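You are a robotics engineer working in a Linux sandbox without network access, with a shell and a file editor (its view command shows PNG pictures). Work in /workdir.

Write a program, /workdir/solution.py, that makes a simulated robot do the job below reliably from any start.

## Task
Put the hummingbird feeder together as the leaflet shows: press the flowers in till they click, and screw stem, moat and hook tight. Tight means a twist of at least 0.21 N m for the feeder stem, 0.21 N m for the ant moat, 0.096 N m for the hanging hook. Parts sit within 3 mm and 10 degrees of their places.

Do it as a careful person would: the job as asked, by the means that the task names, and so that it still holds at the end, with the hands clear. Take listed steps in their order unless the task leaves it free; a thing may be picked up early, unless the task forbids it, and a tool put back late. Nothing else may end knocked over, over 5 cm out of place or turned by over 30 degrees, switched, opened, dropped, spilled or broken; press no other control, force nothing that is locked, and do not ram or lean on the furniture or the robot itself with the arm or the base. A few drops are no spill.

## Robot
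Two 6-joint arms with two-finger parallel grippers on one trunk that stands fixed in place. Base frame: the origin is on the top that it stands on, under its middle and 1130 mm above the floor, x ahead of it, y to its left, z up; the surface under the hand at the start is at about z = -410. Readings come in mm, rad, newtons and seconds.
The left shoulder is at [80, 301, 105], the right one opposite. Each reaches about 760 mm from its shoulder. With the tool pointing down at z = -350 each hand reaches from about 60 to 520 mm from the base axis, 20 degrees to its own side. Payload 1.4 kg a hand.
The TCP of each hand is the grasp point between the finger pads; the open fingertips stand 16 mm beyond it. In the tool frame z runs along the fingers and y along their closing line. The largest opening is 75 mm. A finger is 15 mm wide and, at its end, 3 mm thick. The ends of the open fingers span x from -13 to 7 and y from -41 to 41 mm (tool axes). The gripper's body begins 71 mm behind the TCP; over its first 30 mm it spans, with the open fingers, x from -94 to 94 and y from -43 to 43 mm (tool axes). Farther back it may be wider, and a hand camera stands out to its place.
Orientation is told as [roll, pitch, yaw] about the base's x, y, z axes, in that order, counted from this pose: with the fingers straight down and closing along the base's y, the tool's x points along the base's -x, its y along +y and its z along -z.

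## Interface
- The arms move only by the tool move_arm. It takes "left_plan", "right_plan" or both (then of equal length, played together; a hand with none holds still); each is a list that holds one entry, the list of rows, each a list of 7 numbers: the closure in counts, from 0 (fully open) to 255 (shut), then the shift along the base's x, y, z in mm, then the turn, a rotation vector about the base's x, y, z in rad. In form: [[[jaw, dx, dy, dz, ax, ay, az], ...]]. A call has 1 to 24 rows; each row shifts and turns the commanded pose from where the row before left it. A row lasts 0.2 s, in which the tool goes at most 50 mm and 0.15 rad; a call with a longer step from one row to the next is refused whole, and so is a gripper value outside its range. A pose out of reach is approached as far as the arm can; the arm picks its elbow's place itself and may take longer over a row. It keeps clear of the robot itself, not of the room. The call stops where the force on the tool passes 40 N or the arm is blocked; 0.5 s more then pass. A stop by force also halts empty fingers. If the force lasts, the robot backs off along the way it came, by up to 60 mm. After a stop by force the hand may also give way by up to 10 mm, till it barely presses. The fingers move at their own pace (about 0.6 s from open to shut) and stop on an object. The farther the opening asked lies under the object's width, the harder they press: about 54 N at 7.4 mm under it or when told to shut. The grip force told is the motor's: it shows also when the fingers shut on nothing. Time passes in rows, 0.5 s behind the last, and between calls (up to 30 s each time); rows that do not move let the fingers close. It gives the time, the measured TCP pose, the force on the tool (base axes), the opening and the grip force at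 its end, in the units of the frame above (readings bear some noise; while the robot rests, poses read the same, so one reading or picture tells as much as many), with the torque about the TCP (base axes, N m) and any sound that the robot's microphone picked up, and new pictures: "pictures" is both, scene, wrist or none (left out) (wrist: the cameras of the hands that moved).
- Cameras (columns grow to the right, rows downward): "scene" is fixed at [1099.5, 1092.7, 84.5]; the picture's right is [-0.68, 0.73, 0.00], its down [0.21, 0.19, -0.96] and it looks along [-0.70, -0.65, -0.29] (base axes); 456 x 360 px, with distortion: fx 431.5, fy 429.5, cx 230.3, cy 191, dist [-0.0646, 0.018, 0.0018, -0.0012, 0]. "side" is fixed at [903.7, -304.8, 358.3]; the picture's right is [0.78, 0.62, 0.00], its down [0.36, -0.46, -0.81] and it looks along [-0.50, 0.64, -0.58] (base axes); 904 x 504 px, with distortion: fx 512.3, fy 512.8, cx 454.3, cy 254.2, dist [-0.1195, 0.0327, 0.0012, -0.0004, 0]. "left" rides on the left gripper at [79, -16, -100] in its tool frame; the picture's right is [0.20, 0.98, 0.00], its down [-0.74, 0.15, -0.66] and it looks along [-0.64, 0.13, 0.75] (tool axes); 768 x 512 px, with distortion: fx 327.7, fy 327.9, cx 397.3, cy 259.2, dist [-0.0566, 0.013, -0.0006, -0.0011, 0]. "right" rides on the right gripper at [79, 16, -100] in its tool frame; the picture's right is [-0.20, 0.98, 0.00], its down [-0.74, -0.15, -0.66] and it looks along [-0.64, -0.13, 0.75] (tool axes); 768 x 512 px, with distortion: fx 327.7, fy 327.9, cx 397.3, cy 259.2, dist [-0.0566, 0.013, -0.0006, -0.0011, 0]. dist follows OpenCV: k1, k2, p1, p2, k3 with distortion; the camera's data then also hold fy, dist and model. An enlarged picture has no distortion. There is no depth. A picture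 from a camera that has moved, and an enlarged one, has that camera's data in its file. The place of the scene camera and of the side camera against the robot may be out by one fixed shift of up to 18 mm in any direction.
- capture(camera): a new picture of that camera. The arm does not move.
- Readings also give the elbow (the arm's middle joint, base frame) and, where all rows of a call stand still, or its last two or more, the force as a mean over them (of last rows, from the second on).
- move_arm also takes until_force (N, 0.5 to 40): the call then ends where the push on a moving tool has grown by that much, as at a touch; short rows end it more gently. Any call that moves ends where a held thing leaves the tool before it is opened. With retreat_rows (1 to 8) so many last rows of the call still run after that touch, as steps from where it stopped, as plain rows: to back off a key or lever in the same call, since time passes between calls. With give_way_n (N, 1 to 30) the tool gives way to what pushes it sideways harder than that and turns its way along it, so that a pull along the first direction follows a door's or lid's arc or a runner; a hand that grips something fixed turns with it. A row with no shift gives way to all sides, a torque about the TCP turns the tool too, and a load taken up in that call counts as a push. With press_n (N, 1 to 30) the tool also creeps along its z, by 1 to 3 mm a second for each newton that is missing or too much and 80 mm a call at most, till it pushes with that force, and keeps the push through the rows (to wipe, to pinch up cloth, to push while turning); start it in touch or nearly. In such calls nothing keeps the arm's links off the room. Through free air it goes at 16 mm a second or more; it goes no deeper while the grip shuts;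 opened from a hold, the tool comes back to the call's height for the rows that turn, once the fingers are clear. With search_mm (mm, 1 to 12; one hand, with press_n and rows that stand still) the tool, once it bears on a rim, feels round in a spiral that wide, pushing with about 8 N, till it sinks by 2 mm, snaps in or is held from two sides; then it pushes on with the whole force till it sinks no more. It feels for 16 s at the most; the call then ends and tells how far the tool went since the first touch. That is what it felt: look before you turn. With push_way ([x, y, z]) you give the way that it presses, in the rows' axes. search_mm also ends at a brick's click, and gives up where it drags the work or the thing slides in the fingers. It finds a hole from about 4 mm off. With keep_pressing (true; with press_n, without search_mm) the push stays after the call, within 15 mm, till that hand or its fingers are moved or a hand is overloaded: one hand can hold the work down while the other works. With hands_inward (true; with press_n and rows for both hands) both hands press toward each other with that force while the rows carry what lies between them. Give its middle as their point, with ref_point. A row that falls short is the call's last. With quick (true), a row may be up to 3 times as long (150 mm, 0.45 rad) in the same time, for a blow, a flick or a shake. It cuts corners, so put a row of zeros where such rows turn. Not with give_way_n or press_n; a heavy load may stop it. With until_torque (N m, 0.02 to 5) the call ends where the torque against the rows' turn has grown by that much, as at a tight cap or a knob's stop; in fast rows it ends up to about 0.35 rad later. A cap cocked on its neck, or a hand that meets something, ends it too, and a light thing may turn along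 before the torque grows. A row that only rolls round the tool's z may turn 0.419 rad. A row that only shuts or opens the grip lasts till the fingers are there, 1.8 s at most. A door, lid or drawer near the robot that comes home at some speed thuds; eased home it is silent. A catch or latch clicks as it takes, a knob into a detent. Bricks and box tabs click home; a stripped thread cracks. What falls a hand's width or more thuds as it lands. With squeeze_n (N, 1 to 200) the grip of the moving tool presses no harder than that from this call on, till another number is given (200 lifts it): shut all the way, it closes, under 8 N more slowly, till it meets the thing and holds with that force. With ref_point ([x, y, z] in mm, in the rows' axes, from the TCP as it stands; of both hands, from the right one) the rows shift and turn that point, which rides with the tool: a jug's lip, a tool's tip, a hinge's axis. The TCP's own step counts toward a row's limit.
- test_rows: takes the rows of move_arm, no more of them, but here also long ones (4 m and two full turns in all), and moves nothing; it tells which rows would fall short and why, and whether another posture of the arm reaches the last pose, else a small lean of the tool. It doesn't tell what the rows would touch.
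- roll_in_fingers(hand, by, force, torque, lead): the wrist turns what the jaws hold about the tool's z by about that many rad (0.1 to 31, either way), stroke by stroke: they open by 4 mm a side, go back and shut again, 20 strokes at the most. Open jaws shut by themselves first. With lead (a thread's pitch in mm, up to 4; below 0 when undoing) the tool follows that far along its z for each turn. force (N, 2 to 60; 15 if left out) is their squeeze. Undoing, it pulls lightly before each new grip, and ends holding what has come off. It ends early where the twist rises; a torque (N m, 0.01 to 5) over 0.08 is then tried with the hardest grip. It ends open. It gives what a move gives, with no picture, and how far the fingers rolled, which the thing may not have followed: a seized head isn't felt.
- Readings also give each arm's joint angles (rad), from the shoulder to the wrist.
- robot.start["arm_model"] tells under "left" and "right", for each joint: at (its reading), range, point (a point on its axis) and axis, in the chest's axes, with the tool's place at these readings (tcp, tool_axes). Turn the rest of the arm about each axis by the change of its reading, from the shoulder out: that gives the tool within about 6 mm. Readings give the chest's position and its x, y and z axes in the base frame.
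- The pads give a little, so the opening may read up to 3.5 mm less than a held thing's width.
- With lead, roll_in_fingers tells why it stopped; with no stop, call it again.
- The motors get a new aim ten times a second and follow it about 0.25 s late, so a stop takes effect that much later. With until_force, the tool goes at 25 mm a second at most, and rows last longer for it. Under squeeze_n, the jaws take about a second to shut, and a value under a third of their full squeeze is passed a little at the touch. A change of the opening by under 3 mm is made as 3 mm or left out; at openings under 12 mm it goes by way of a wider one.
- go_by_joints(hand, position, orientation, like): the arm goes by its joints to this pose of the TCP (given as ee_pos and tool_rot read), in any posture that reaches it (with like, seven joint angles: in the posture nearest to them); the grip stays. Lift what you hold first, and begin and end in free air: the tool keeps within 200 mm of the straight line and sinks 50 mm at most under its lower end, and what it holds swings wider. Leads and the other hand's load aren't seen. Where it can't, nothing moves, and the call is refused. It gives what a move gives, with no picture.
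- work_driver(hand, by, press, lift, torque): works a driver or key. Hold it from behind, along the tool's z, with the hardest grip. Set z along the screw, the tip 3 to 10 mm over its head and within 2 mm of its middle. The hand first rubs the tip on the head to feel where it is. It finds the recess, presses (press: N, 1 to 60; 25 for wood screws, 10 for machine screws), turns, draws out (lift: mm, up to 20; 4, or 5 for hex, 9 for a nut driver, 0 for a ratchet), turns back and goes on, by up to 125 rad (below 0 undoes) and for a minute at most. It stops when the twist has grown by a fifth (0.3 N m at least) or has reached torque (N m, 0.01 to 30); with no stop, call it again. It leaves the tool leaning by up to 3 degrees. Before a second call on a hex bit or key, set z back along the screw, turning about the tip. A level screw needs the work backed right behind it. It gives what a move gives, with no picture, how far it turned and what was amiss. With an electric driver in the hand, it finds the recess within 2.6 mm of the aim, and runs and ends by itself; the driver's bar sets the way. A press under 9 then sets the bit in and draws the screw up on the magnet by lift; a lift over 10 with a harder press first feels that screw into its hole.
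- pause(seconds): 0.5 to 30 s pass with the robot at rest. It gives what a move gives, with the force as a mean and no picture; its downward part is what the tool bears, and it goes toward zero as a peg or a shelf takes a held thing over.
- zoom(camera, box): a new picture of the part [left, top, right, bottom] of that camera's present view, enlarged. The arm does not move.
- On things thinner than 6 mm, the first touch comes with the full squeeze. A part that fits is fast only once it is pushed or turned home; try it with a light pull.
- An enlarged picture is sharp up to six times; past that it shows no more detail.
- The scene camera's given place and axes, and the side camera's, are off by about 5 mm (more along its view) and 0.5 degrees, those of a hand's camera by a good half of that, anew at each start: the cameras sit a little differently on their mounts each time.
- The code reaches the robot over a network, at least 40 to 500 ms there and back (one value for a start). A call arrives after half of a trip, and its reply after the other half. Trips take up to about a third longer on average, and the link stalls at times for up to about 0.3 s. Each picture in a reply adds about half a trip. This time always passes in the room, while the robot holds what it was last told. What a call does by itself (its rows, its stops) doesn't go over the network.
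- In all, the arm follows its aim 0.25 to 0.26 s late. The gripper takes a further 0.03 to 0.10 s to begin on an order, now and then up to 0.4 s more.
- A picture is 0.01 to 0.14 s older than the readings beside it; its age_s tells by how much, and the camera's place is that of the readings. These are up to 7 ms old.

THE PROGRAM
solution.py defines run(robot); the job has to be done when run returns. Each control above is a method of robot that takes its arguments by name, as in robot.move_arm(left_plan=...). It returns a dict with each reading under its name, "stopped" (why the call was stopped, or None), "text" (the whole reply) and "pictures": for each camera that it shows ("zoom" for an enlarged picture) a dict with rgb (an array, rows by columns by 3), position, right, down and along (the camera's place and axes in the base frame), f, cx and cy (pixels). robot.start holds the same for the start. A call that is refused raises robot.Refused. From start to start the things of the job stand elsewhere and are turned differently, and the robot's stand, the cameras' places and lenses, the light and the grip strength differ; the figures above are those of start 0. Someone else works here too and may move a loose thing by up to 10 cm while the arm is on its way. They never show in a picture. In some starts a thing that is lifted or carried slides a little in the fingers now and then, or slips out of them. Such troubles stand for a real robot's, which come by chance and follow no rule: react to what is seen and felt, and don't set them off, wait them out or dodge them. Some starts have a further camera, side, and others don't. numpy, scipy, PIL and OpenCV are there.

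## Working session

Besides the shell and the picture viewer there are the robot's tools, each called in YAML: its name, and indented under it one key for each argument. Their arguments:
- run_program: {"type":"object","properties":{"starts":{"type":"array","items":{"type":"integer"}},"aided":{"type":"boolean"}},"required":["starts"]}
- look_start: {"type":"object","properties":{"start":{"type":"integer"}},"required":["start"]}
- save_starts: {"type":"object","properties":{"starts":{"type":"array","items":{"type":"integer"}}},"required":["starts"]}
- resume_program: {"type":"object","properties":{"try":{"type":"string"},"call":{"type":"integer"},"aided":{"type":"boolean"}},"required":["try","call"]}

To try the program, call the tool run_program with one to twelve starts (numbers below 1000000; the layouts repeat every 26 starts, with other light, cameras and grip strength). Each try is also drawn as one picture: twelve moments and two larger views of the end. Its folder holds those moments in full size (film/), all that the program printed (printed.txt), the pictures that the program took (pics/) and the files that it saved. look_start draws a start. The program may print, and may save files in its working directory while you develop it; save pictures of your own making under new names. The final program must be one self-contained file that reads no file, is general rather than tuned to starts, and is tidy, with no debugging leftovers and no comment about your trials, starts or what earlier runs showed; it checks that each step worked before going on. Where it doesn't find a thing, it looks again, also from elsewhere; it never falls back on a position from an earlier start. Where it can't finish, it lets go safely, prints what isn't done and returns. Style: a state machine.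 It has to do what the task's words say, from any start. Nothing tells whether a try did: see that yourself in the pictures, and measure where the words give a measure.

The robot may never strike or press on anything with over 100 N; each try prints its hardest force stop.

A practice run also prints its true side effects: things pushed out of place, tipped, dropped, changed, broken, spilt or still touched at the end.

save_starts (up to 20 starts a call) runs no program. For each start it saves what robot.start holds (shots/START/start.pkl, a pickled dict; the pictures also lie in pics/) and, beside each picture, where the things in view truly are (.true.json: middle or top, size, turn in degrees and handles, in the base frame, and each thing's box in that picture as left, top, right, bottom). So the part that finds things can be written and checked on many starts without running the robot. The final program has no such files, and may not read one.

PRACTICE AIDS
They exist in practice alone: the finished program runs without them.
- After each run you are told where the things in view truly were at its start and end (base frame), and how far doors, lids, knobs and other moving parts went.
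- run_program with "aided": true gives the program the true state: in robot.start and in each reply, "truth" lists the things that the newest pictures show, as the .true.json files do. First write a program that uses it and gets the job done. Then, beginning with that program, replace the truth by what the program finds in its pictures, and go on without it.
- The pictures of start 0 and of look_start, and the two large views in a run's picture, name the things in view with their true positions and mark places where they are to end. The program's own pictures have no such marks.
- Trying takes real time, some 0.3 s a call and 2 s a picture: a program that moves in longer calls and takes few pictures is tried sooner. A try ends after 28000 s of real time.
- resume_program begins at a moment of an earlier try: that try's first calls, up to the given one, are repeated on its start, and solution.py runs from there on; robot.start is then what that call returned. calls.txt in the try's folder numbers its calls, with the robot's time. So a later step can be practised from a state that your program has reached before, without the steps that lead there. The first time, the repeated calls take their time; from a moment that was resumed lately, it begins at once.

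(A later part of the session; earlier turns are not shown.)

View /workdir/runs/001_start0/pics/001_zoom.png

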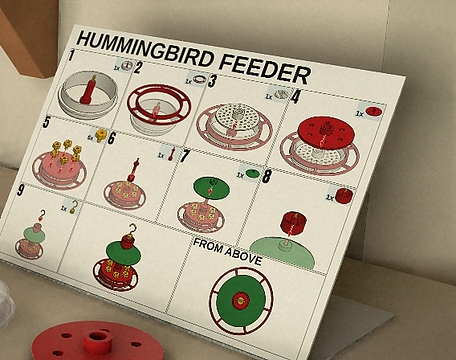

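View /workdir/runs/001_start0/pics/006_zoom.png

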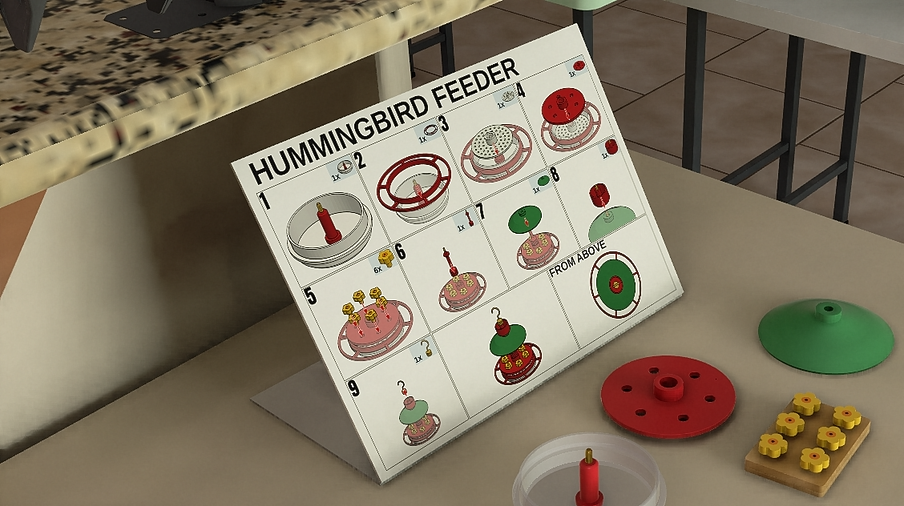

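View /workdir/runs/001_start0/pics/007_zoom.png

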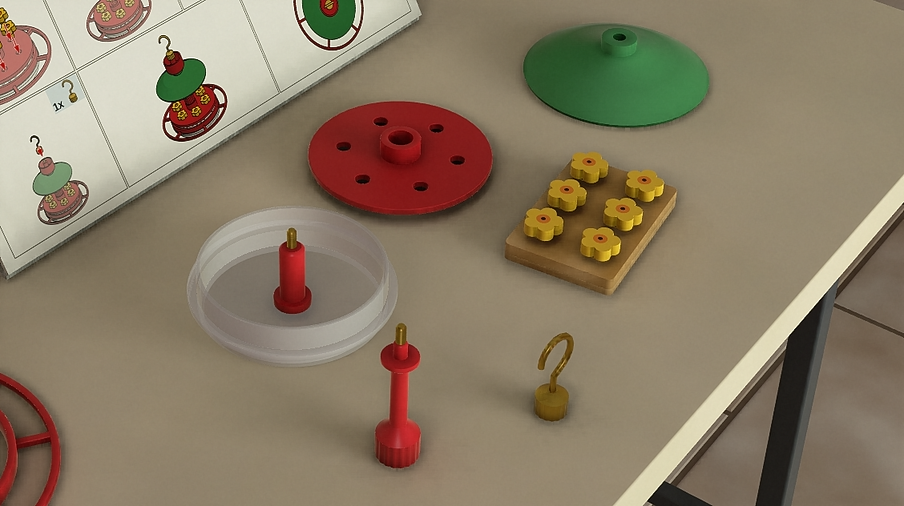

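View /workdir/runs/001_start0/film.png

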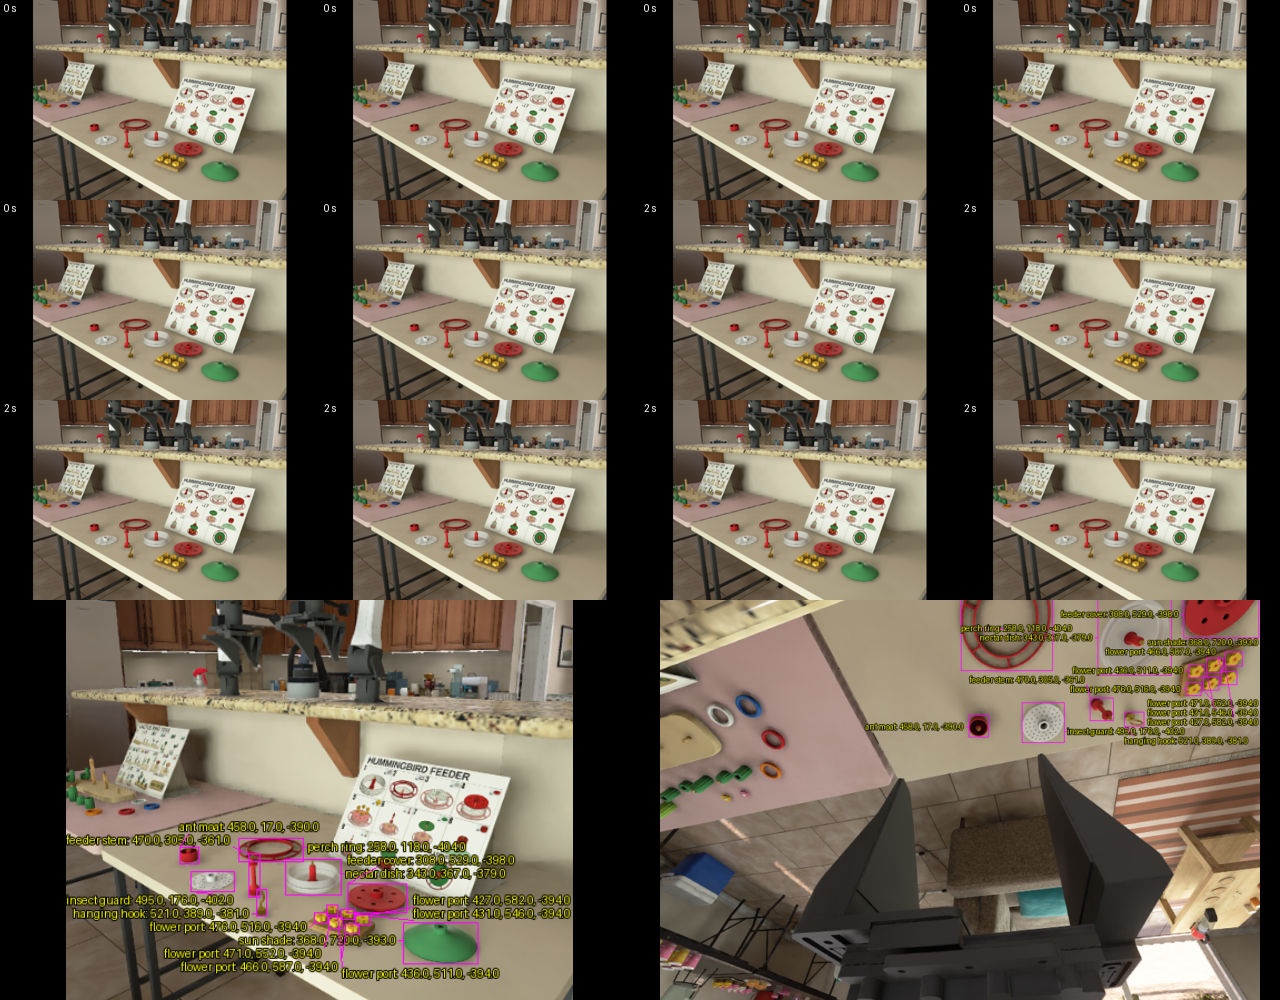

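```bash
cd /workdir; cat > /tmp/a.py <<'E'
import pickle, json, numpy as np, glob, os
for s in range(26):
    d=pickle.load(open(f'shots/{s}/start.pkl','rb'))
    th={}
    for f in sorted(glob.glob(f'shots/{s}/pics/*.true.json')):
        for t in json.load(open(f))['things']:
            th[(t['name'],tuple(t['centre']))]=t
    print('START',s,list(d['pictures']), 'L',d['left_ee_pos'],d['left_tool_rot'],'R',d['right_ee_pos'],d['right_tool_rot'], d['chest position'])
    out=[]
    fl=[t for k,t in th.items() if k[0]=='flower port']
    for k,t in th.items():
        if k[0]!='flower port': out.append(f"{t['name'].split()[-1]} {[int(v) for v in t['centre']]} {[int(v) for v in t['size']]}")
    print('   ','; '.join(out))
    print('    flowers',len(fl),np.mean([t['centre'] for t in fl],0).round(),fl[0]['size'],fl[0]['yaw'],fl[0]['foot_top_z'])
E
python3 /tmp/a.py
```

```text
START 0 ['scene', 'right', 'left', 'side'] L [240.2, 308.4, 117.7] [-0.005, 0.004, 0.0] R [265.9, 53.3, 111.6] [-0.012, 0.012, 0.012] [-0.1, 0.0, 104.8]
    dish [343, 367, -379] [132, 132, 62]; ring [258, 118, -404] [180, 180, 11]; guard [495, 176, -402] [104, 104, 16]; cover [308, 529, -398] [128, 128, 24]; shade [368, 720, -393] [138, 138, 34]; stem [470, 305, -361] [26, 26, 97]; moat [458, 17, -390] [48, 48, 39]; hook [521, 389, -381] [30, 20, 59]
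    flowers 6 [ 451.  549. -394.] [25.0, 25.0, 21.0] 97.0 [-405.0, -384.0]
START 1 ['scene', 'right', 'left', 'side'] L [230.3, 315.2, 117.6] [-0.009, 0.004, 0.0] R [270.7, 1.3, 113.2] [-0.01, 0.014, 0.01] [0.1, 0.2, 105.1]
    dish [331, 313, -379] [132, 132, 62]; ring [312, 88, -404] [180, 180, 11]; guard [488, 125, -402] [104, 104, 16]; cover [284, 517, -398] [128, 128, 24]; shade [460, 689, -393] [138, 138, 34]; stem [551, 284, -361] [26, 26, 97]; moat [452, 2, -390] [48, 48, 39]; hook [516, 375, -381] [30, 20, 59]
    flowers 6 [ 424.  490. -394.] [25.0, 25.0, 21.0] 99.0 [-405.0, -384.0]
START 2 ['scene', 'right', 'left', 'side'] L [316.9, 415.1, 117.6] [-0.007, 0.0, 0.002] R [269.6, 27.7, 112.5] [-0.011, 0.012, 0.01] [-0.1, -0.1, 105.0]
    dish [334, 354, -379] [132, 132, 62]; ring [257, 88, -404] [180, 180, 11]; guard [478, 195, -402] [104, 104, 16]; cover [308, 530, -398] [128, 128, 24]; shade [303, 741, -393] [138, 138, 34]; stem [453, 336, -361] [26, 26, 97]; moat [473, -2, -390] [48, 48, 39]; hook [510, 330, -381] [30, 20, 59]
    flowers 6 [ 480.  534. -394.] [25.0, 25.0, 21.0] 72.0 [-405.0, -384.0]
START 3 ['scene', 'right', 'left', 'side'] L [322.4, 332.7, 117.7] [-0.007, 0.007, 0.004] R [269.3, 27.3, 112.5] [-0.007, 0.014, 0.011] [-0.1, 0.0, 105.0]
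    dish [312, 325, -379] [132, 132, 62]; ring [289, 49, -404] [180, 180, 11]; guard [494, 123, -402] [104, 104, 16]; cover [291, 537, -398] [128, 128, 24]; shade [365, 737, -393] [138, 138, 34]; stem [430, 266, -361] [26, 26, 97]; moat [512, 7, -390] [48, 48, 39]; hook [454, 343, -381] [30, 20, 59]
    flowers 6 [ 454.  518. -394.] [25.0, 25.0, 21.0] 95.0 [-405.0, -384.0]
START 4 ['scene', 'right', 'left', 'side'] L [307.2, 386.2, 117.6] [-0.009, 0.004, 0.003] R [270.0, 24.8, 111.9] [-0.012, 0.012, 0.01] [0.0, 0.2, 104.8]
    dish [379, 326, -379] [132, 132, 62]; ring [291, 52, -404] [180, 180, 11]; guard [498, 129, -402] [104, 104, 16]; cover [276, 516, -398] [128, 128, 24]; shade [311, 733, -393] [138, 138, 34]; stem [485, 263, -361] [26, 26, 97]; moat [475, -16, -390] [48, 48, 39]; hook [520, 321, -381] [30, 20, 59]
    flowers 6 [ 480.  497. -394.] [25.0, 25.0, 21.0] 52.0 [-405.0, -384.0]
START 5 ['scene', 'right', 'left', 'side'] L [291.5, 325.3, 117.8] [-0.007, -0.002, 0.0] R [268.5, 26.8, 112.3] [-0.019, 0.016, 0.012] [-0.0, 0.1, 105.0]
    dish [345, 305, -379] [132, 132, 62]; ring [290, 47, -404] [180, 180, 11]; guard [492, 154, -402] [104, 104, 16]; cover [294, 485, -398] [128, 128, 24]; shade [355, 690, -393] [138, 138, 34]; stem [498, 262, -361] [26, 26, 97]; moat [520, 45, -390] [48, 48, 39]; hook [502, 327, -381] [30, 20, 59]
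    flowers 6 [ 465.  493. -394.] [25.0, 25.0, 21.0] 115.0 [-405.0, -384.0]
START 6 ['scene', 'right', 'left', 'side'] L [271.0, 339.1, 118.2] [-0.009, 0.002, 0.0] R [269.4, 31.7, 112.5] [-0.007, 0.011, 0.012] [0.1, 0.1, 105.1]
    dish [369, 357, -379] [132, 132, 62]; ring [262, 116, -404] [180, 180, 11]; guard [505, 161, -402] [104, 104, 16]; cover [286, 524, -398] [128, 128, 24]; shade [452, 697, -393] [138, 138, 34]; stem [531, 256, -361] [26, 26, 97]; moat [422, 16, -390] [48, 48, 39]; hook [549, 351, -381] [30, 20, 59]
    flowers 6 [ 468.  524. -394.] [25.0, 25.0, 21.0] 108.0 [-405.0, -384.0]
START 7 ['scene', 'right', 'left', 'side'] L [257.6, 344.4, 118.1] [-0.007, 0.004, 0.002] R [269.8, 19.0, 113.3] [-0.009, 0.014, 0.012] [-0.1, -0.1, 104.8]
    dish [367, 301, -379] [132, 132, 62]; ring [270, 55, -404] [180, 180, 11]; guard [472, 120, -402] [104, 104, 16]; cover [299, 517, -398] [128, 128, 24]; shade [319, 744, -393] [138, 138, 34]; stem [482, 257, -361] [26, 26, 97]; moat [521, 25, -390] [48, 48, 39]; hook [495, 336, -381] [30, 20, 59]
    flowers 6 [ 487.  514. -394.] [25.0, 25.0, 21.0] 105.0 [-405.0, -384.0]
START 8 ['scene', 'right', 'left', 'side'] L [277.7, 427.2, 117.8] [-0.005, 0.002, 0.003] R [268.8, 27.6, 112.3] [-0.012, 0.016, 0.011] [-0.1, 0.0, 105.0]
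    dish [319, 309, -379] [132, 132, 62]; ring [292, 60, -404] [180, 180, 11]; guard [497, 131, -402] [104, 104, 16]; cover [295, 526, -398] [128, 128, 24]; shade [332, 706, -393] [138, 138, 34]; stem [538, 317, -361] [26, 26, 97]; moat [455, -2, -390] [48, 48, 39]; hook [442, 300, -381] [30, 20, 59]
    flowers 6 [ 444.  504. -394.] [25.0, 25.0, 21.0] 58.0 [-405.0, -384.0]
START 9 ['scene', 'right', 'left', 'side'] L [221.1, 322.4, 117.4] [-0.007, 0.003, 0.002] R [268.6, -2.6, 115.0] [-0.024, 0.023, 0.01] [-0.1, -0.0, 105.1]
    dish [344, 354, -379] [132, 132, 62]; ring [289, 81, -404] [180, 180, 11]; guard [495, 175, -402] [104, 104, 16]; cover [272, 530, -398] [128, 128, 24]; shade [361, 735, -393] [138, 138, 34]; stem [478, 314, -361] [26, 26, 97]; moat [478, 13, -390] [48, 48, 39]; hook [519, 365, -381] [30, 20, 59]
    flowers 6 [ 426.  523. -394.] [25.0, 25.0, 21.0] 68.0 [-405.0, -384.0]
START 10 ['scene', 'right', 'left', 'side'] L [269.9, 283.6, 117.3] [-0.007, 0.007, -0.009] R [271.3, 10.1, 112.5] [-0.01, 0.012, 0.01] [-0.2, -0.0, 104.8]
    dish [321, 307, -379] [132, 132, 62]; ring [298, 78, -404] [180, 180, 11]; guard [499, 111, -402] [104, 104, 16]; cover [290, 545, -398] [128, 128, 24]; shade [439, 719, -393] [138, 138, 34]; stem [475, 240, -361] [26, 26, 97]; moat [452, 10, -390] [48, 48, 39]; hook [452, 327, -381] [30, 20, 59]
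    flowers 6 [ 458.  501. -394.] [25.0, 25.0, 21.0] 126.0 [-405.0, -384.0]
START 11 ['scene', 'right', 'left', 'side'] L [313.3, 450.7, 117.7] [-0.009, 0.0, 0.005] R [270.7, 13.2, 112.5] [-0.012, 0.014, 0.011] [0.1, -0.1, 105.1]
    dish [369, 307, -379] [132, 132, 62]; ring [289, 75, -404] [180, 180, 11]; guard [505, 115, -402] [104, 104, 16]; cover [255, 490, -398] [128, 128, 24]; shade [359, 714, -393] [138, 138, 34]; stem [540, 376, -361] [26, 26, 97]; moat [476, -4, -390] [48, 48, 39]; hook [372, 417, -381] [30, 20, 59]
    flowers 6 [ 424.  538. -394.] [25.0, 25.0, 21.0] 108.0 [-405.0, -384.0]
START 12 ['scene', 'right', 'left', 'side'] L [261.8, 287.5, 118.4] [-0.004, 0.021, -0.004] R [270.6, 10.9, 113.8] [-0.002, 0.014, 0.011] [-0.0, 0.1, 104.9]
    dish [315, 332, -379] [132, 132, 62]; ring [289, 139, -404] [180, 180, 11]; guard [479, 132, -402] [104, 104, 16]; cover [305, 503, -398] [128, 128, 24]; shade [372, 689, -393] [138, 138, 34]; stem [535, 285, -361] [26, 26, 97]; moat [499, -13, -390] [48, 48, 39]; hook [424, 309, -381] [30, 20, 59]
    flowers 6 [ 457.  496. -394.] [25.0, 25.0, 21.0] 59.0 [-405.0, -384.0]
START 13 ['scene', 'right', 'left', 'side'] L [250.7, 299.5, 117.9] [-0.009, 0.002, 0.0] R [270.4, 15.4, 112.3] [-0.01, 0.014, 0.012] [-0.1, -0.0, 105.0]
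    dish [338, 323, -379] [132, 132, 62]; ring [324, 46, -404] [180, 180, 11]; guard [485, 131, -402] [104, 104, 16]; cover [315, 511, -398] [128, 128, 24]; shade [344, 746, -393] [138, 138, 34]; stem [494, 278, -361] [26, 26, 97]; moat [507, 11, -390] [48, 48, 39]; hook [525, 366, -381] [30, 20, 59]
    flowers 6 [ 454.  496. -394.] [25.0, 25.0, 21.0] 83.0 [-405.0, -384.0]
START 14 ['scene', 'right', 'left', 'side'] L [229.4, 343.4, 117.2] [-0.012, 0.009, 0.004] R [271.1, 1.8, 113.1] [-0.01, 0.014, 0.011] [-0.0, -0.1, 105.1]
    dish [343, 363, -379] [132, 132, 62]; ring [275, 43, -404] [180, 180, 11]; guard [474, 121, -402] [104, 104, 16]; cover [293, 535, -398] [128, 128, 24]; shade [365, 710, -393] [138, 138, 34]; stem [365, 246, -361] [26, 26, 97]; moat [439, -29, -390] [48, 48, 39]; hook [533, 392, -381] [30, 20, 59]
    flowers 6 [ 456.  532. -394.] [25.0, 25.0, 21.0] 103.0 [-405.0, -384.0]
START 15 ['scene', 'right', 'left', 'side'] L [247.4, 302.1, 118.2] [-0.007, 0.003, 0.0] R [268.5, 34.6, 111.9] [-0.016, 0.012, 0.01] [0.1, 0.1, 104.9]
    dish [341, 325, -379] [132, 132, 62]; ring [306, 98, -404] [180, 180, 11]; guard [495, 154, -402] [104, 104, 16]; cover [314, 493, -398] [128, 128, 24]; shade [320, 730, -393] [138, 138, 34]; stem [550, 372, -361] [26, 26, 97]; moat [469, 28, -390] [48, 48, 39]; hook [473, 372, -381] [30, 20, 59]
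    flowers 6 [ 451.  500. -394.] [25.0, 25.0, 21.0] 84.0 [-405.0, -384.0]
START 16 ['scene', 'right', 'left', 'side'] L [252.8, 298.3, 118.2] [-0.007, 0.002, -0.002] R [270.0, -2.8, 113.7] [-0.017, 0.018, 0.01] [0.0, -0.1, 105.1]
    dish [320, 356, -379] [132, 132, 62]; ring [252, 56, -404] [180, 180, 11]; guard [486, 143, -402] [104, 104, 16]; cover [312, 540, -398] [128, 128, 24]; shade [451, 706, -393] [138, 138, 34]; stem [474, 279, -361] [26, 26, 97]; moat [435, 18, -390] [48, 48, 39]; hook [526, 370, -381] [30, 20, 59]
    flowers 6 [ 435.  546. -394.] [25.0, 25.0, 21.0] 88.0 [-405.0, -384.0]
START 17 ['scene', 'right', 'left', 'side'] L [292.7, 396.3, 117.9] [-0.005, -0.005, 0.002] R [264.0, 49.1, 112.7] [-0.031, 0.014, 0.012] [-0.0, -0.1, 104.9]
    dish [314, 346, -379] [132, 132, 62]; ring [289, 121, -404] [180, 180, 11]; guard [514, 146, -402] [104, 104, 16]; cover [311, 517, -398] [128, 128, 24]; shade [312, 734, -393] [138, 138, 34]; stem [472, 257, -361] [26, 26, 97]; moat [455, 13, -390] [48, 48, 39]; hook [442, 360, -381] [30, 20, 59]
    flowers 6 [ 444.  544. -394.] [25.0, 25.0, 21.0] 77.0 [-405.0, -384.0]
START 18 ['scene', 'right', 'left', 'side'] L [276.3, 405.4, 118.0] [-0.009, 0.004, 0.007] R [270.6, 15.5, 112.7] [-0.005, 0.012, 0.009] [0.2, 0.1, 105.0]
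    dish [337, 355, -379] [132, 132, 62]; ring [313, 164, -404] [180, 180, 11]; guard [492, 217, -402] [104, 104, 16]; cover [346, 527, -398] [128, 128, 24]; shade [344, 746, -393] [138, 138, 34]; stem [471, 317, -361] [26, 26, 97]; moat [472, -13, -390] [48, 48, 39]; hook [520, 319, -381] [30, 20, 59]
    flowers 6 [ 499.  490. -394.] [25.0, 25.0, 21.0] 65.0 [-405.0, -384.0]
START 19 ['scene', 'right', 'left', 'side'] L [324.4, 346.7, 117.4] [-0.009, 0.009, 0.003] R [269.1, 25.9, 112.9] [-0.007, 0.016, 0.013] [-0.2, -0.0, 105.0]
    dish [369, 334, -379] [132, 132, 62]; ring [263, 118, -404] [180, 180, 11]; guard [496, 149, -402] [104, 104, 16]; cover [303, 512, -398] [128, 128, 24]; shade [325, 729, -393] [138, 138, 34]; stem [510, 308, -361] [26, 26, 97]; moat [520, 31, -390] [48, 48, 39]; hook [492, 405, -381] [30, 20, 59]
    flowers 6 [ 444.  506. -394.] [25.0, 25.0, 21.0] 93.0 [-405.0, -384.0]
START 20 ['scene', 'right', 'left', 'side'] L [311.7, 400.8, 117.2] [-0.009, 0.005, 0.004] R [270.5, 0.6, 113.4] [-0.009, 0.016, 0.01] [-0.1, -0.1, 105.0]
    dish [341, 322, -379] [132, 132, 62]; ring [300, 115, -404] [180, 180, 11]; guard [497, 116, -402] [104, 104, 16]; cover [272, 513, -398] [128, 128, 24]; shade [331, 739, -393] [138, 138, 34]; stem [518, 322, -361] [26, 26, 97]; moat [462, -16, -390] [48, 48, 39]; hook [467, 371, -381] [30, 20, 59]
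    flowers 6 [ 428.  497. -394.] [25.0, 25.0, 21.0] 116.0 [-405.0, -384.0]
START 21 ['scene', 'right', 'left', 'side'] L [291.1, 349.7, 117.8] [-0.007, 0.003, 0.0] R [270.7, 8.2, 113.0] [-0.01, 0.016, 0.009] [-0.2, -0.0, 105.1]
    dish [345, 356, -379] [132, 132, 62]; ring [315, 130, -404] [180, 180, 11]; guard [506, 145, -402] [104, 104, 16]; cover [260, 551, -398] [128, 128, 24]; shade [393, 725, -393] [138, 138, 34]; stem [545, 272, -361] [26, 26, 97]; moat [356, -25, -390] [48, 48, 39]; hook [547, 320, -381] [30, 20, 59]
    flowers 6 [ 481.  530. -394.] [25.0, 25.0, 21.0] 73.0 [-405.0, -384.0]
START 22 ['scene', 'right', 'left', 'side'] L [321.8, 388.7, 117.5] [-0.007, 0.002, 0.003] R [266.6, 46.6, 111.3] [-0.018, 0.012, 0.012] [0.1, 0.0, 105.1]
    dish [382, 335, -379] [132, 132, 62]; ring [311, 39, -404] [180, 180, 11]; guard [483, 153, -402] [104, 104, 16]; cover [288, 533, -398] [128, 128, 24]; shade [310, 727, -393] [138, 138, 34]; stem [549, 366, -361] [26, 26, 97]; moat [459, 16, -390] [48, 48, 39]; hook [498, 306, -381] [30, 20, 59]
    flowers 6 [ 490.  500. -394.] [25.0, 25.0, 21.0] 102.0 [-405.0, -384.0]
START 23 ['scene', 'right', 'left', 'side'] L [297.5, 391.5, 118.5] [-0.014, 0.016, 0.007] R [270.4, 23.6, 112.5] [-0.014, 0.011, 0.009] [-0.1, -0.0, 104.9]
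    dish [361, 351, -379] [132, 132, 62]; ring [302, 133, -404] [180, 180, 11]; guard [487, 140, -402] [104, 104, 16]; cover [336, 518, -398] [128, 128, 24]; shade [345, 738, -393] [138, 138, 34]; stem [504, 357, -361] [26, 26, 97]; moat [406, -31, -390] [48, 48, 39]; hook [527, 434, -381] [30, 20, 59]
    flowers 6 [ 501.  533. -394.] [25.0, 25.0, 21.0] 65.0 [-405.0, -384.0]
START 24 ['scene', 'right', 'left', 'side'] L [260.6, 290.7, 117.7] [-0.009, 0.005, 0.0] R [270.7, 14.5, 113.6] [-0.002, 0.014, 0.0] [-0.1, 0.1, 105.1]
    dish [333, 301, -379] [132, 132, 62]; ring [277, 100, -404] [180, 180, 11]; guard [492, 137, -402] [104, 104, 16]; cover [265, 483, -398] [128, 128, 24]; shade [353, 686, -393] [138, 138, 34]; stem [550, 261, -361] [26, 26, 97]; moat [452, 22, -390] [48, 48, 39]; hook [543, 374, -381] [30, 20, 59]
    flowers 6 [ 438.  495. -394.] [25.0, 25.0, 21.0] 78.0 [-405.0, -384.0]
START 25 ['scene', 'right', 'left', 'side'] L [320.8, 416.5, 117.8] [-0.01, 0.005, 0.005] R [270.4, 13.5, 112.5] [-0.012, 0.016, 0.012] [-0.1, 0.1, 105.1]
    dish [320, 328, -379] [132, 132, 62]; ring [288, 55, -404] [180, 180, 11]; guard [507, 180, -402] [104, 104, 16]; cover [287, 529, -398] [128, 128, 24]; shade [337, 738, -393] [138, 138, 34]; stem [473, 293, -361] [26, 26, 97]; moat [467, 35, -390] [48, 48, 39]; hook [454, 398, -381] [30, 20, 59]
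    flowers 6 [ 451.  512. -394.] [25.0, 25.0, 21.0] 95.0 [-405.0, -384.0]
```

```bash
cd /workdir; cat > /tmp/b.py <<'E'
import pickle, numpy as np, cv2
def sheet(cam,starts,name,w=456,h=304,cols=4):
    ims=[]
    for s in starts:
        d=pickle.load(open(f'shots/{s}/start.pkl','rb'))
        if cam in d['pictures']:
            im=cv2.resize(d['pictures'][cam]['rgb'][:,:,::-1],(w,h),interpolation=cv2.INTER_AREA)
        else: im=np.zeros((h,w,3),np.uint8)
        im=im.copy();cv2.putText(im,str(s),(5,25),0,0.8,(0,255,255),2)
        ims.append(im)
    while len(ims)%cols: ims.append(ims[0]*0)
    cv2.imwrite(name,np.vstack([np.hstack(ims[i:i+cols]) for i in range(0,len(ims),cols)]))
sheet('scene',range(0,12),'pics/s1.png',456,360)
sheet('scene',range(12,26),'pics/s2.png',456,360)
sheet('left',range(0,12),'pics/l1.png')
sheet('side',range(0,12),'pics/d1.png',452,252)
d=pickle.load(open(f'shots/1/start.pkl','rb'))
print(d.keys()); print({k:{a:b for a,b in v.items() if a!='rgb'} for k,v in d['pictures'].items()})
E
python3 /tmp/b.py
```

```text
dict_keys(['stopped', 'text', 't', 'left_ee_pos', 'left_tool_rot', 'left_ft_force', 'left_ft_torque', 'left_grip_width', 'left_grasp_force', 'left_joint angles', 'left_elbow', 'right_ee_pos', 'right_tool_rot', 'right_ft_force', 'right_ft_torque', 'right_grip_width', 'right_grasp_force', 'right_joint angles', 'right_elbow', 'chest position', 'chest axes', 'pictures', 'arm_model'])
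{'scene': {'position': array([ 948.6, 1095.9,  164.7]), 'right': array([-0.8046,  0.5938,  0.    ]), 'down': array([ 0.2475,  0.3354, -0.909 ]), 'along': array([-0.5397, -0.7314, -0.4169]), 'f': 350.8, 'cx': 230.3, 'cy': 191.0, 'fy': 349.3, 'dist': array([-0.0646,  0.018 ,  0.0018, -0.0012,  0.    ]), 'model': 'radial', 'age_s': 0.091}, 'right': {'position': array([192.4,  17.6, 213.9]), 'right': array([ 0.1925,  0.9813, -0.013 ]), 'down': array([ 0.7508, -0.1388,  0.6458]), 'along': array([ 0.6319, -0.1341, -0.7633]), 'f': 327.7, 'cx': 397.3, 'cy': 259.2, 'fy': 327.9, 'dist': array([-0.0566,  0.013 , -0.0006, -0.0011,  0.    ]), 'model': 'radial', 'age_s': 0.088}, 'left': {'position': array([150.7, 300.1, 219.7]), 'right': array([-0.2042,  0.9789, -0.0076]), 'down': array([0.7423, 0.1599, 0.6508]), 'along': array([ 0.6382,  0.1273, -0.7592]), 'f': 327.7, 'cx': 397.3, 'cy': 259.2, 'fy': 327.9, 'dist': array([-0.0566,  0.013 , -0.0006, -0.0011,  0.    ]), 'model': 'radial', 'age_s': 0.103}, 'side': {'position': array([ 663.8, -152.4,  599.5]), 'right': array([0.8988, 0.4383, 0.    ]), 'down': array([ 0.379 , -0.7772, -0.5022]), 'along': array([-0.2201,  0.4514, -0.8647]), 'f': 576.8, 'cx': 454.3, 'cy': 254.2, 'fy': 577.4, 'dist': array([-0.1195,  0.0327,  0.0012, -0.0004,  0.    ]), 'model': 'radial', 'age_s': 0.116}}
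```

View /workdir/pics/s1.png

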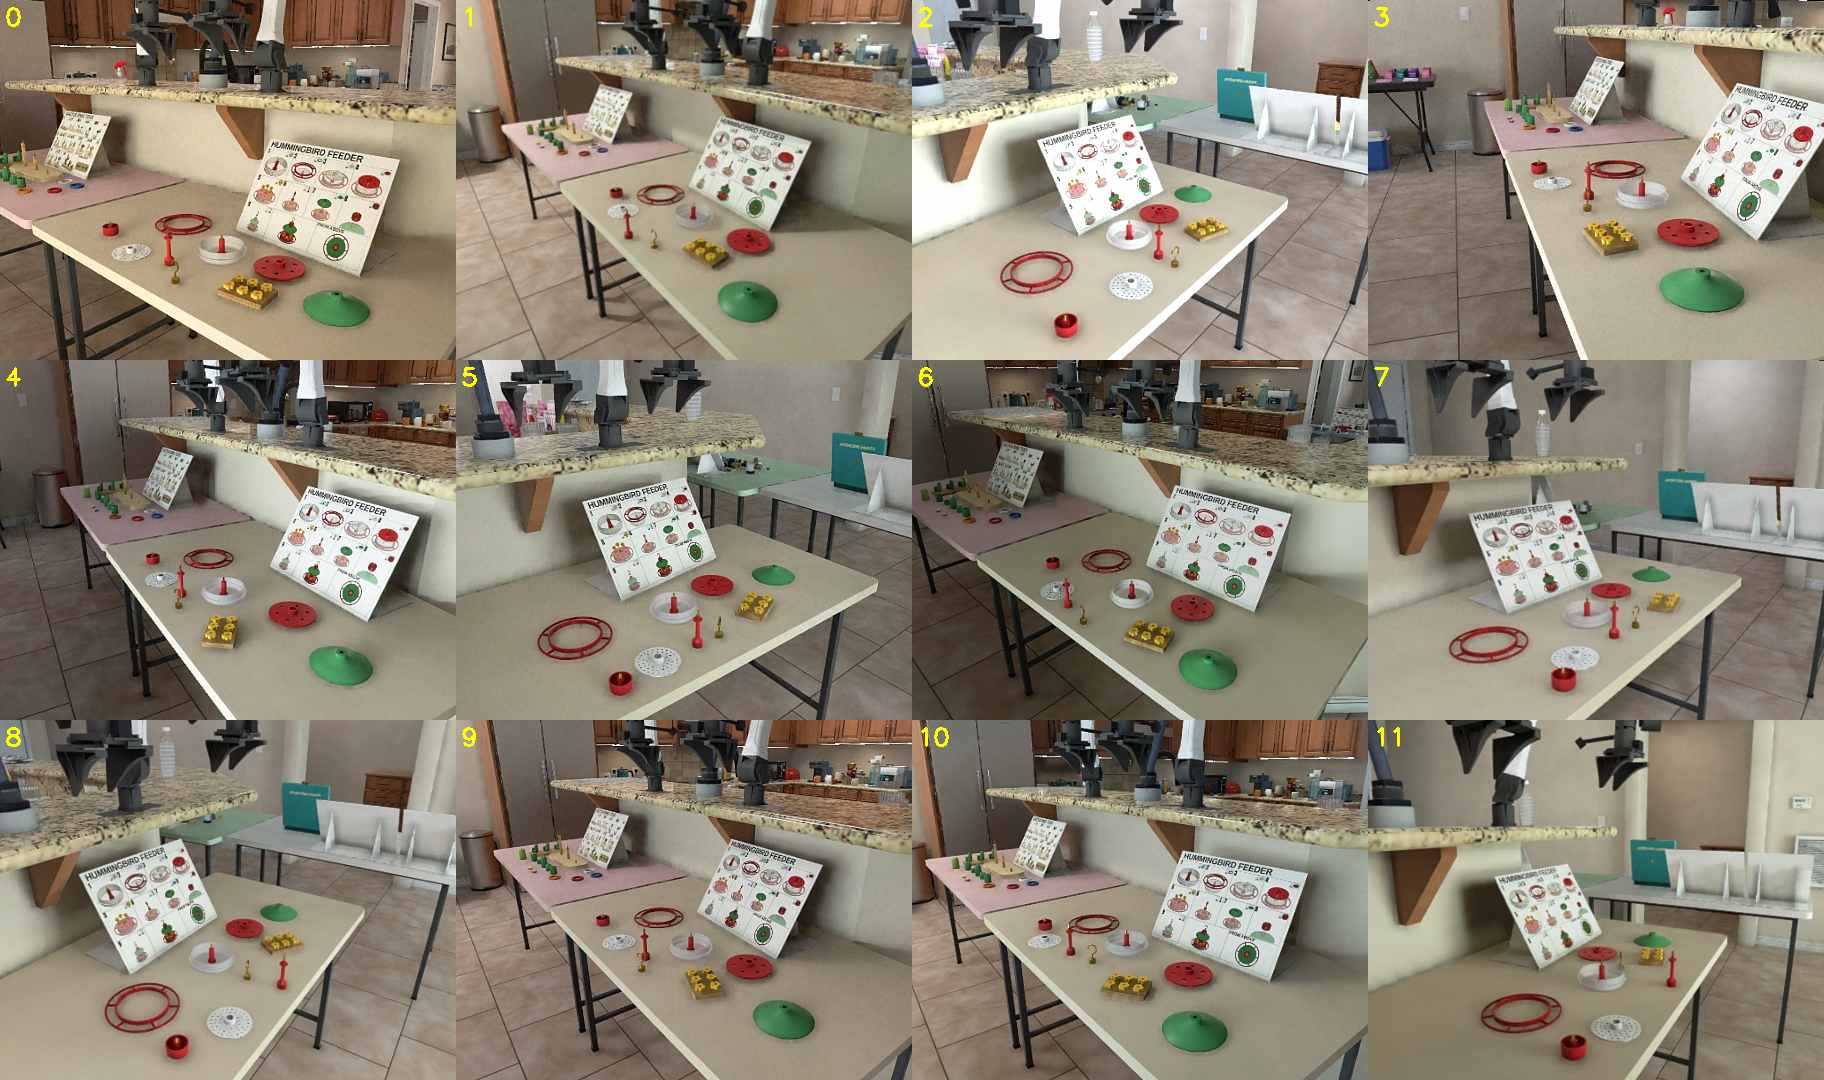

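View /workdir/pics/l1.png

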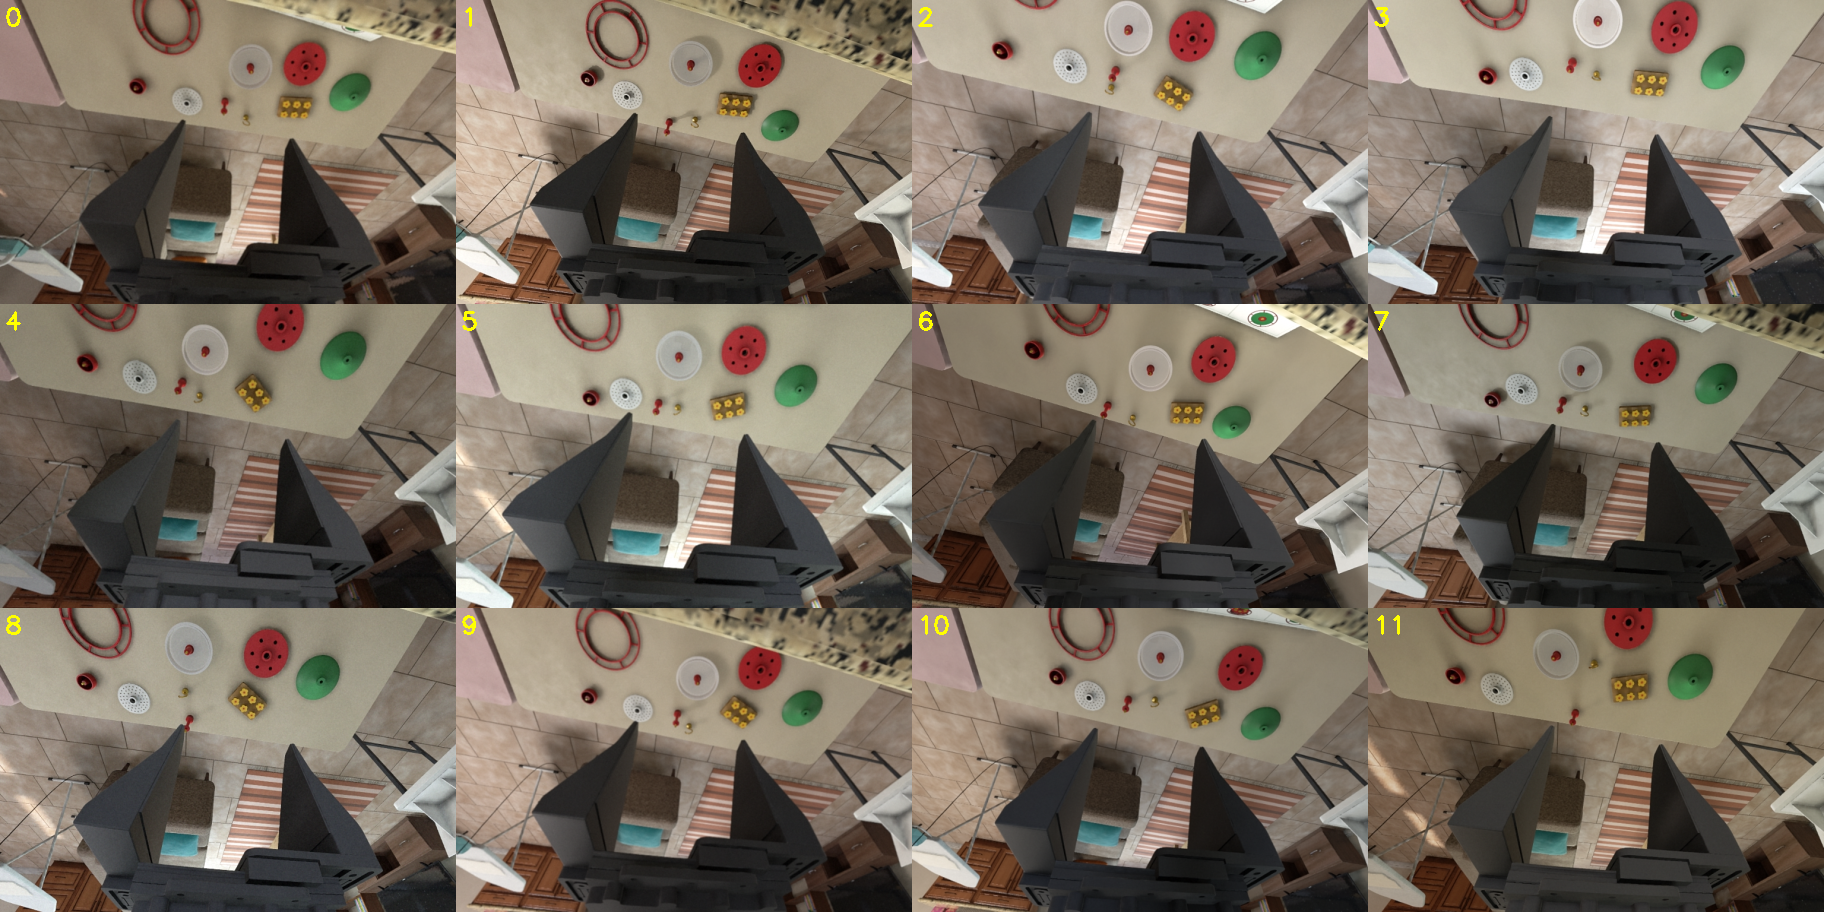

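View /workdir/pics/d1.png

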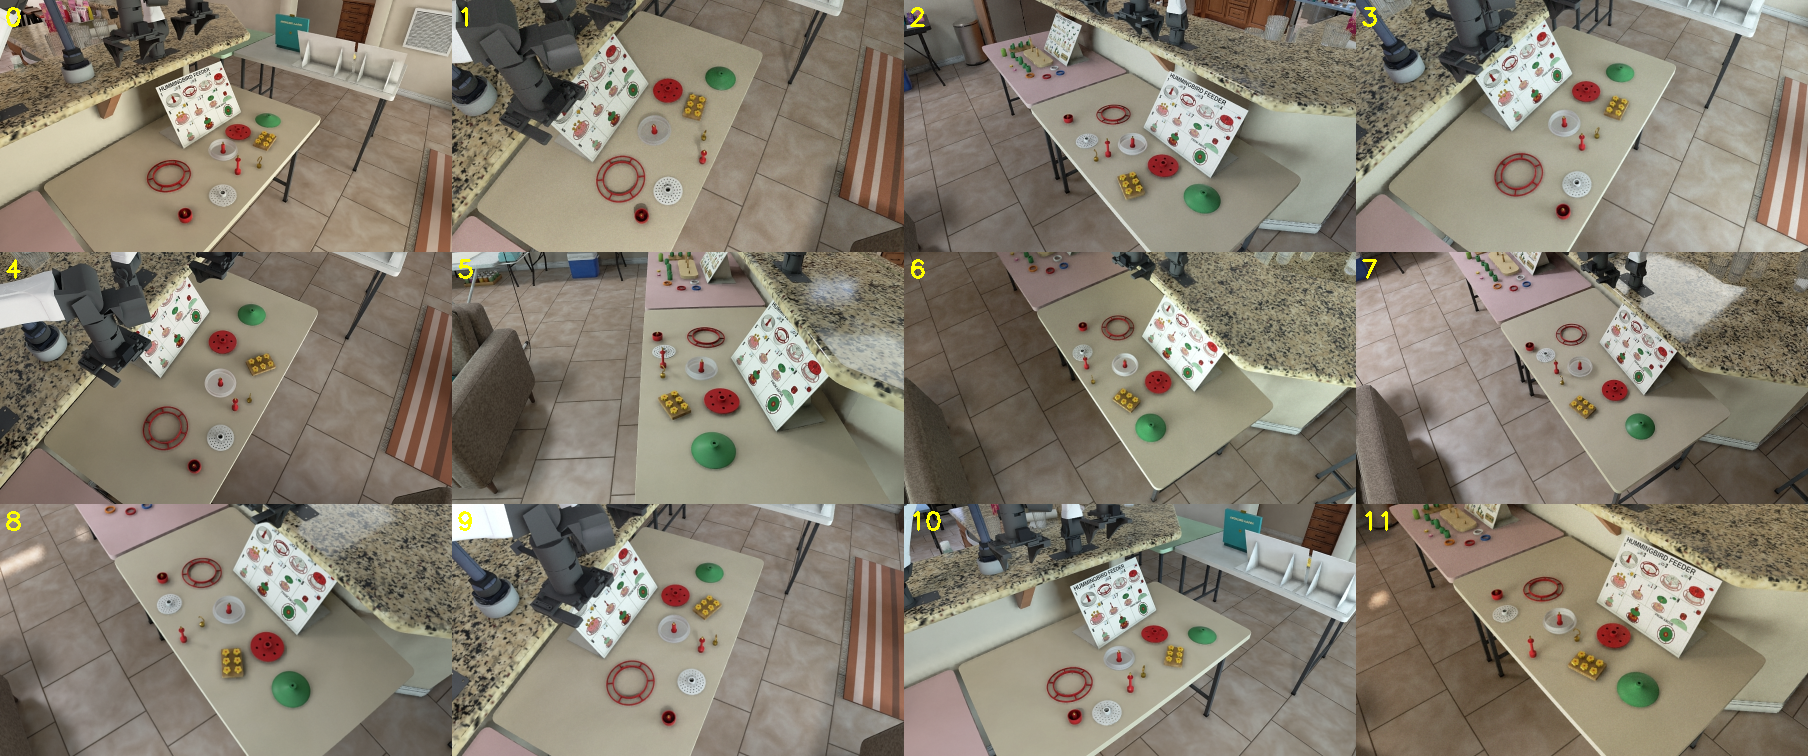

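```bash
mkdir -p /workdir/dev && cd /workdir/dev; cat > kin0.py <<'E'
import numpy as np, cv2, pickle
from scipy.spatial.transform import Rotation as Rot
R0=np.diag([-1.,1.,-1.])
def rv(v): return Rot.from_rotvec(np.asarray(v,float)).as_matrix()
def lg(R): return Rot.from_matrix(R).as_rotvec()
def rpy2R(a): return Rot.from_euler('xyz',a).as_matrix()@R0
def Rz(a): return rv([0,0,a])
def Ry(a): return rv([0,a,0])
class Chain:
    def __init__(s,m,chest):
        s.idx=[0,1,3,4,5,6]
        s.at=np.array(m['at'])[s.idx]; s.rng=np.array(m['range'])[s.idx]
        s.pt=np.array(m['point'])[s.idx]+chest; ax=np.array(m['axis'])[s.idx]; s.ax=ax/np.linalg.norm(ax,axis=1)[:,None]
        s.tcp=np.array(m['tcp'])+chest; 
        U,_,V=np.linalg.svd(np.array(m['tool_axes']).T); s.R=U@V
    def frames(s,q):
        R=np.eye(3);t=np.zeros(3);P=[];A=[]
        for i in range(6):
            P.append(R@s.pt[i]+t);A.append(R@s.ax[i])
            Q=cv2.Rodrigues(s.ax[i]*(q[i]-s.at[i]))[0]
            t=t+R@(s.pt[i]-Q@s.pt[i]);R=R@Q
        return R@s.tcp+t,R@s.R,np.array(P),np.array(A)
    def fk(s,q): return s.frames(q)[:2]
    def ik(s,p,R,q0=None):
        q=np.array([-np.arctan2(p[1]-s.pt[0][1],p[0]-60)*-s.ax[0][2],1.3,1.2,0.6,1.57,0]) if q0 is None else np.array(q0,float)
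        for it in range(60):
            p1,R1,P,A=s.frames(q)
            e=np.r_[p-p1,200*lg(R@R1.T)]
            if np.linalg.norm(e)<0.01: break
            J=np.vstack([np.cross(A,p1-P).T,200*A.T])
            dq=J.T@np.linalg.solve(J@J.T+25*np.eye(6),e)
            dq*=min(1,0.3/np.abs(dq).max())
            q=np.clip(q+dq,s.rng[:,0],s.rng[:,1])
        return q,np.linalg.norm(e)
E
cat > /tmp/c.py <<'E'
import sys; sys.path.insert(0,'/workdir/dev')
from kin0 import *
np.set_printoptions(precision=3,suppress=True,linewidth=150)
for s in (0,1,2):
  d=pickle.load(open(f'/workdir/shots/{s}/start.pkl','rb'))
  c=Chain(d['arm_model']['left'],np.array([0,0,105.]))
  print(c.fk(np.array([0,1.3,1.2,0.6,1.57,0])))
  print(c.frames(np.array([0,0,0,0,np.pi/2,0])))
for z in (-395,-350,-300,-250):
  for tilt in (0,10,20,30,40):
    out=[]
    for yaw in (0,0.8,1.57,2.0):
      best=None
      for x in range(300,750,5):
        R=Ry(-np.radians(tilt))@Rz(yaw)@R0
        q,e=c.ik(np.array([x,300,z]),R)
        if e<0.5 and q[2]>0.5: best=x-60
      out.append(best)
    print(z,tilt,out)
print(c.ik(np.array([340,330,-380]),R0))
E
python3 /tmp/c.py; python3 -c "
import numpy, scipy, cv2, sys; print(numpy.__version__, scipy.__version__, cv2.__version__, sys.version)
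import matplotlib; print(matplotlib.__version__)"; pip list 2>/dev/null
```

```text
(array([ 495.234,  299.88 , -226.647]), array([[-0.999,  0.   ,  0.042],
       [-0.   ,  1.   , -0.001],
       [-0.042, -0.001, -0.999]]))
(array([ 63.931, 300.017, 854.41 ]), array([[ 1.,  0.,  0.],
       [-0.,  1.,  0.],
       [-0., -0.,  1.]]), array([[ 60.   , 300.   ,  64.1  ],
       [ 80.016, 299.993, 105.   ],
       [ 79.989, 299.981, 369.087],
       [ 19.981, 300.022, 614.053],
       [-19.524, 300.041, 688.109],
       [ 19.888, 299.988, 723.354]]), array([[ 0.,  0., -1.],
       [ 0.,  1.,  0.],
       [ 0.,  1., -0.],
       [ 0.,  1.,  0.],
       [-1.,  0., -0.],
       [-0., -0., -1.]]))
(array([ 495.1  ,  299.86 , -226.753]), array([[-0.999, -0.   ,  0.042],
       [-0.   ,  1.   , -0.001],
       [-0.042, -0.001, -0.999]]))
(array([ 64.064, 299.977, 854.33 ]), array([[ 1.,  0., -0.],
       [-0.,  1., -0.],
       [ 0.,  0.,  1.]]), array([[ 60.   , 300.   ,  64.1  ],
       [ 79.956, 299.948, 105.   ],
       [ 80.044, 300.018, 369.043],
       [ 20.072, 299.998, 614.027],
       [-19.418, 299.953, 688.029],
       [ 20.041, 300.027, 723.329]]), array([[ 0.,  0., -1.],
       [-0.,  1.,  0.],
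       [-0.,  1., -0.],
       [-0.,  1., -0.],
       [-1., -0., -0.],
       [ 0.,  0., -1.]]))
(array([ 495.2  ,  299.867, -226.582]), array([[-0.999,  0.   ,  0.042],
       [ 0.   ,  1.   , -0.001],
       [-0.042, -0.001, -0.999]]))
(array([ 63.884, 300.021, 854.302]), array([[ 1., -0., -0.],
       [ 0.,  1., -0.],
       [ 0.,  0.,  1.]]), array([[ 60.   , 300.   ,  64.1  ],
       [ 80.038, 299.943, 105.   ],
       [ 79.96 , 300.014, 369.006],
       [ 19.946, 299.951, 614.006],
       [-19.636, 300.002, 688.002],
       [ 19.955, 300.002, 723.307]]), array([[ 0.,  0., -1.],
       [ 0.,  1.,  0.],
       [ 0.,  1.,  0.],
       [ 0.,  1., -0.],
       [-1.,  0., -0.],
       [ 0.,  0., -1.]]))
-395 0 [415, 425, 455, 475]
-395 10 [460, 470, 495, 515]
-395 20 [500, 510, 530, 545]
-395 30 [535, 540, 555, 565]
-395 40 [560, 565, 565, 565]
-350 0 [440, 450, 480, 500]
-350 10 [480, 495, 520, 535]
-350 20 [525, 535, 555, 570]
-350 30 [560, 565, 585, 595]
-350 40 [590, 595, 605, 610]
-300 0 [460, 470, 500, 520]
-300 10 [500, 515, 540, 560]
-300 20 [545, 555, 575, 590]
-300 30 [580, 590, 610, 620]
-300 40 [615, 620, 630, 640]
-250 0 [470, 485, 515, 535]
-250 10 [515, 525, 555, 575]
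-250 20 [555, 570, 595, 610]
-250 30 [595, 605, 625, 640]
-250 40 [630, 635, 655, 665]
(array([-0.092,  1.555,  1.662, -0.076,  1.571, -0.092]), np.float64(9.812375620554956e-05))
2.3.5 1.16.1 4.12.0 3.13.15 (main, Aug  5 2026, 12:25:43) [GCC 15.3.0]Traceback (most recent call last):
  File "<string>", line 3, in <module>
    import matplotlib; print(matplotlib.__version__)
    ^^^^^^^^^^^^^^^^^
ModuleNotFoundError: No module named 'matplotlib'
```

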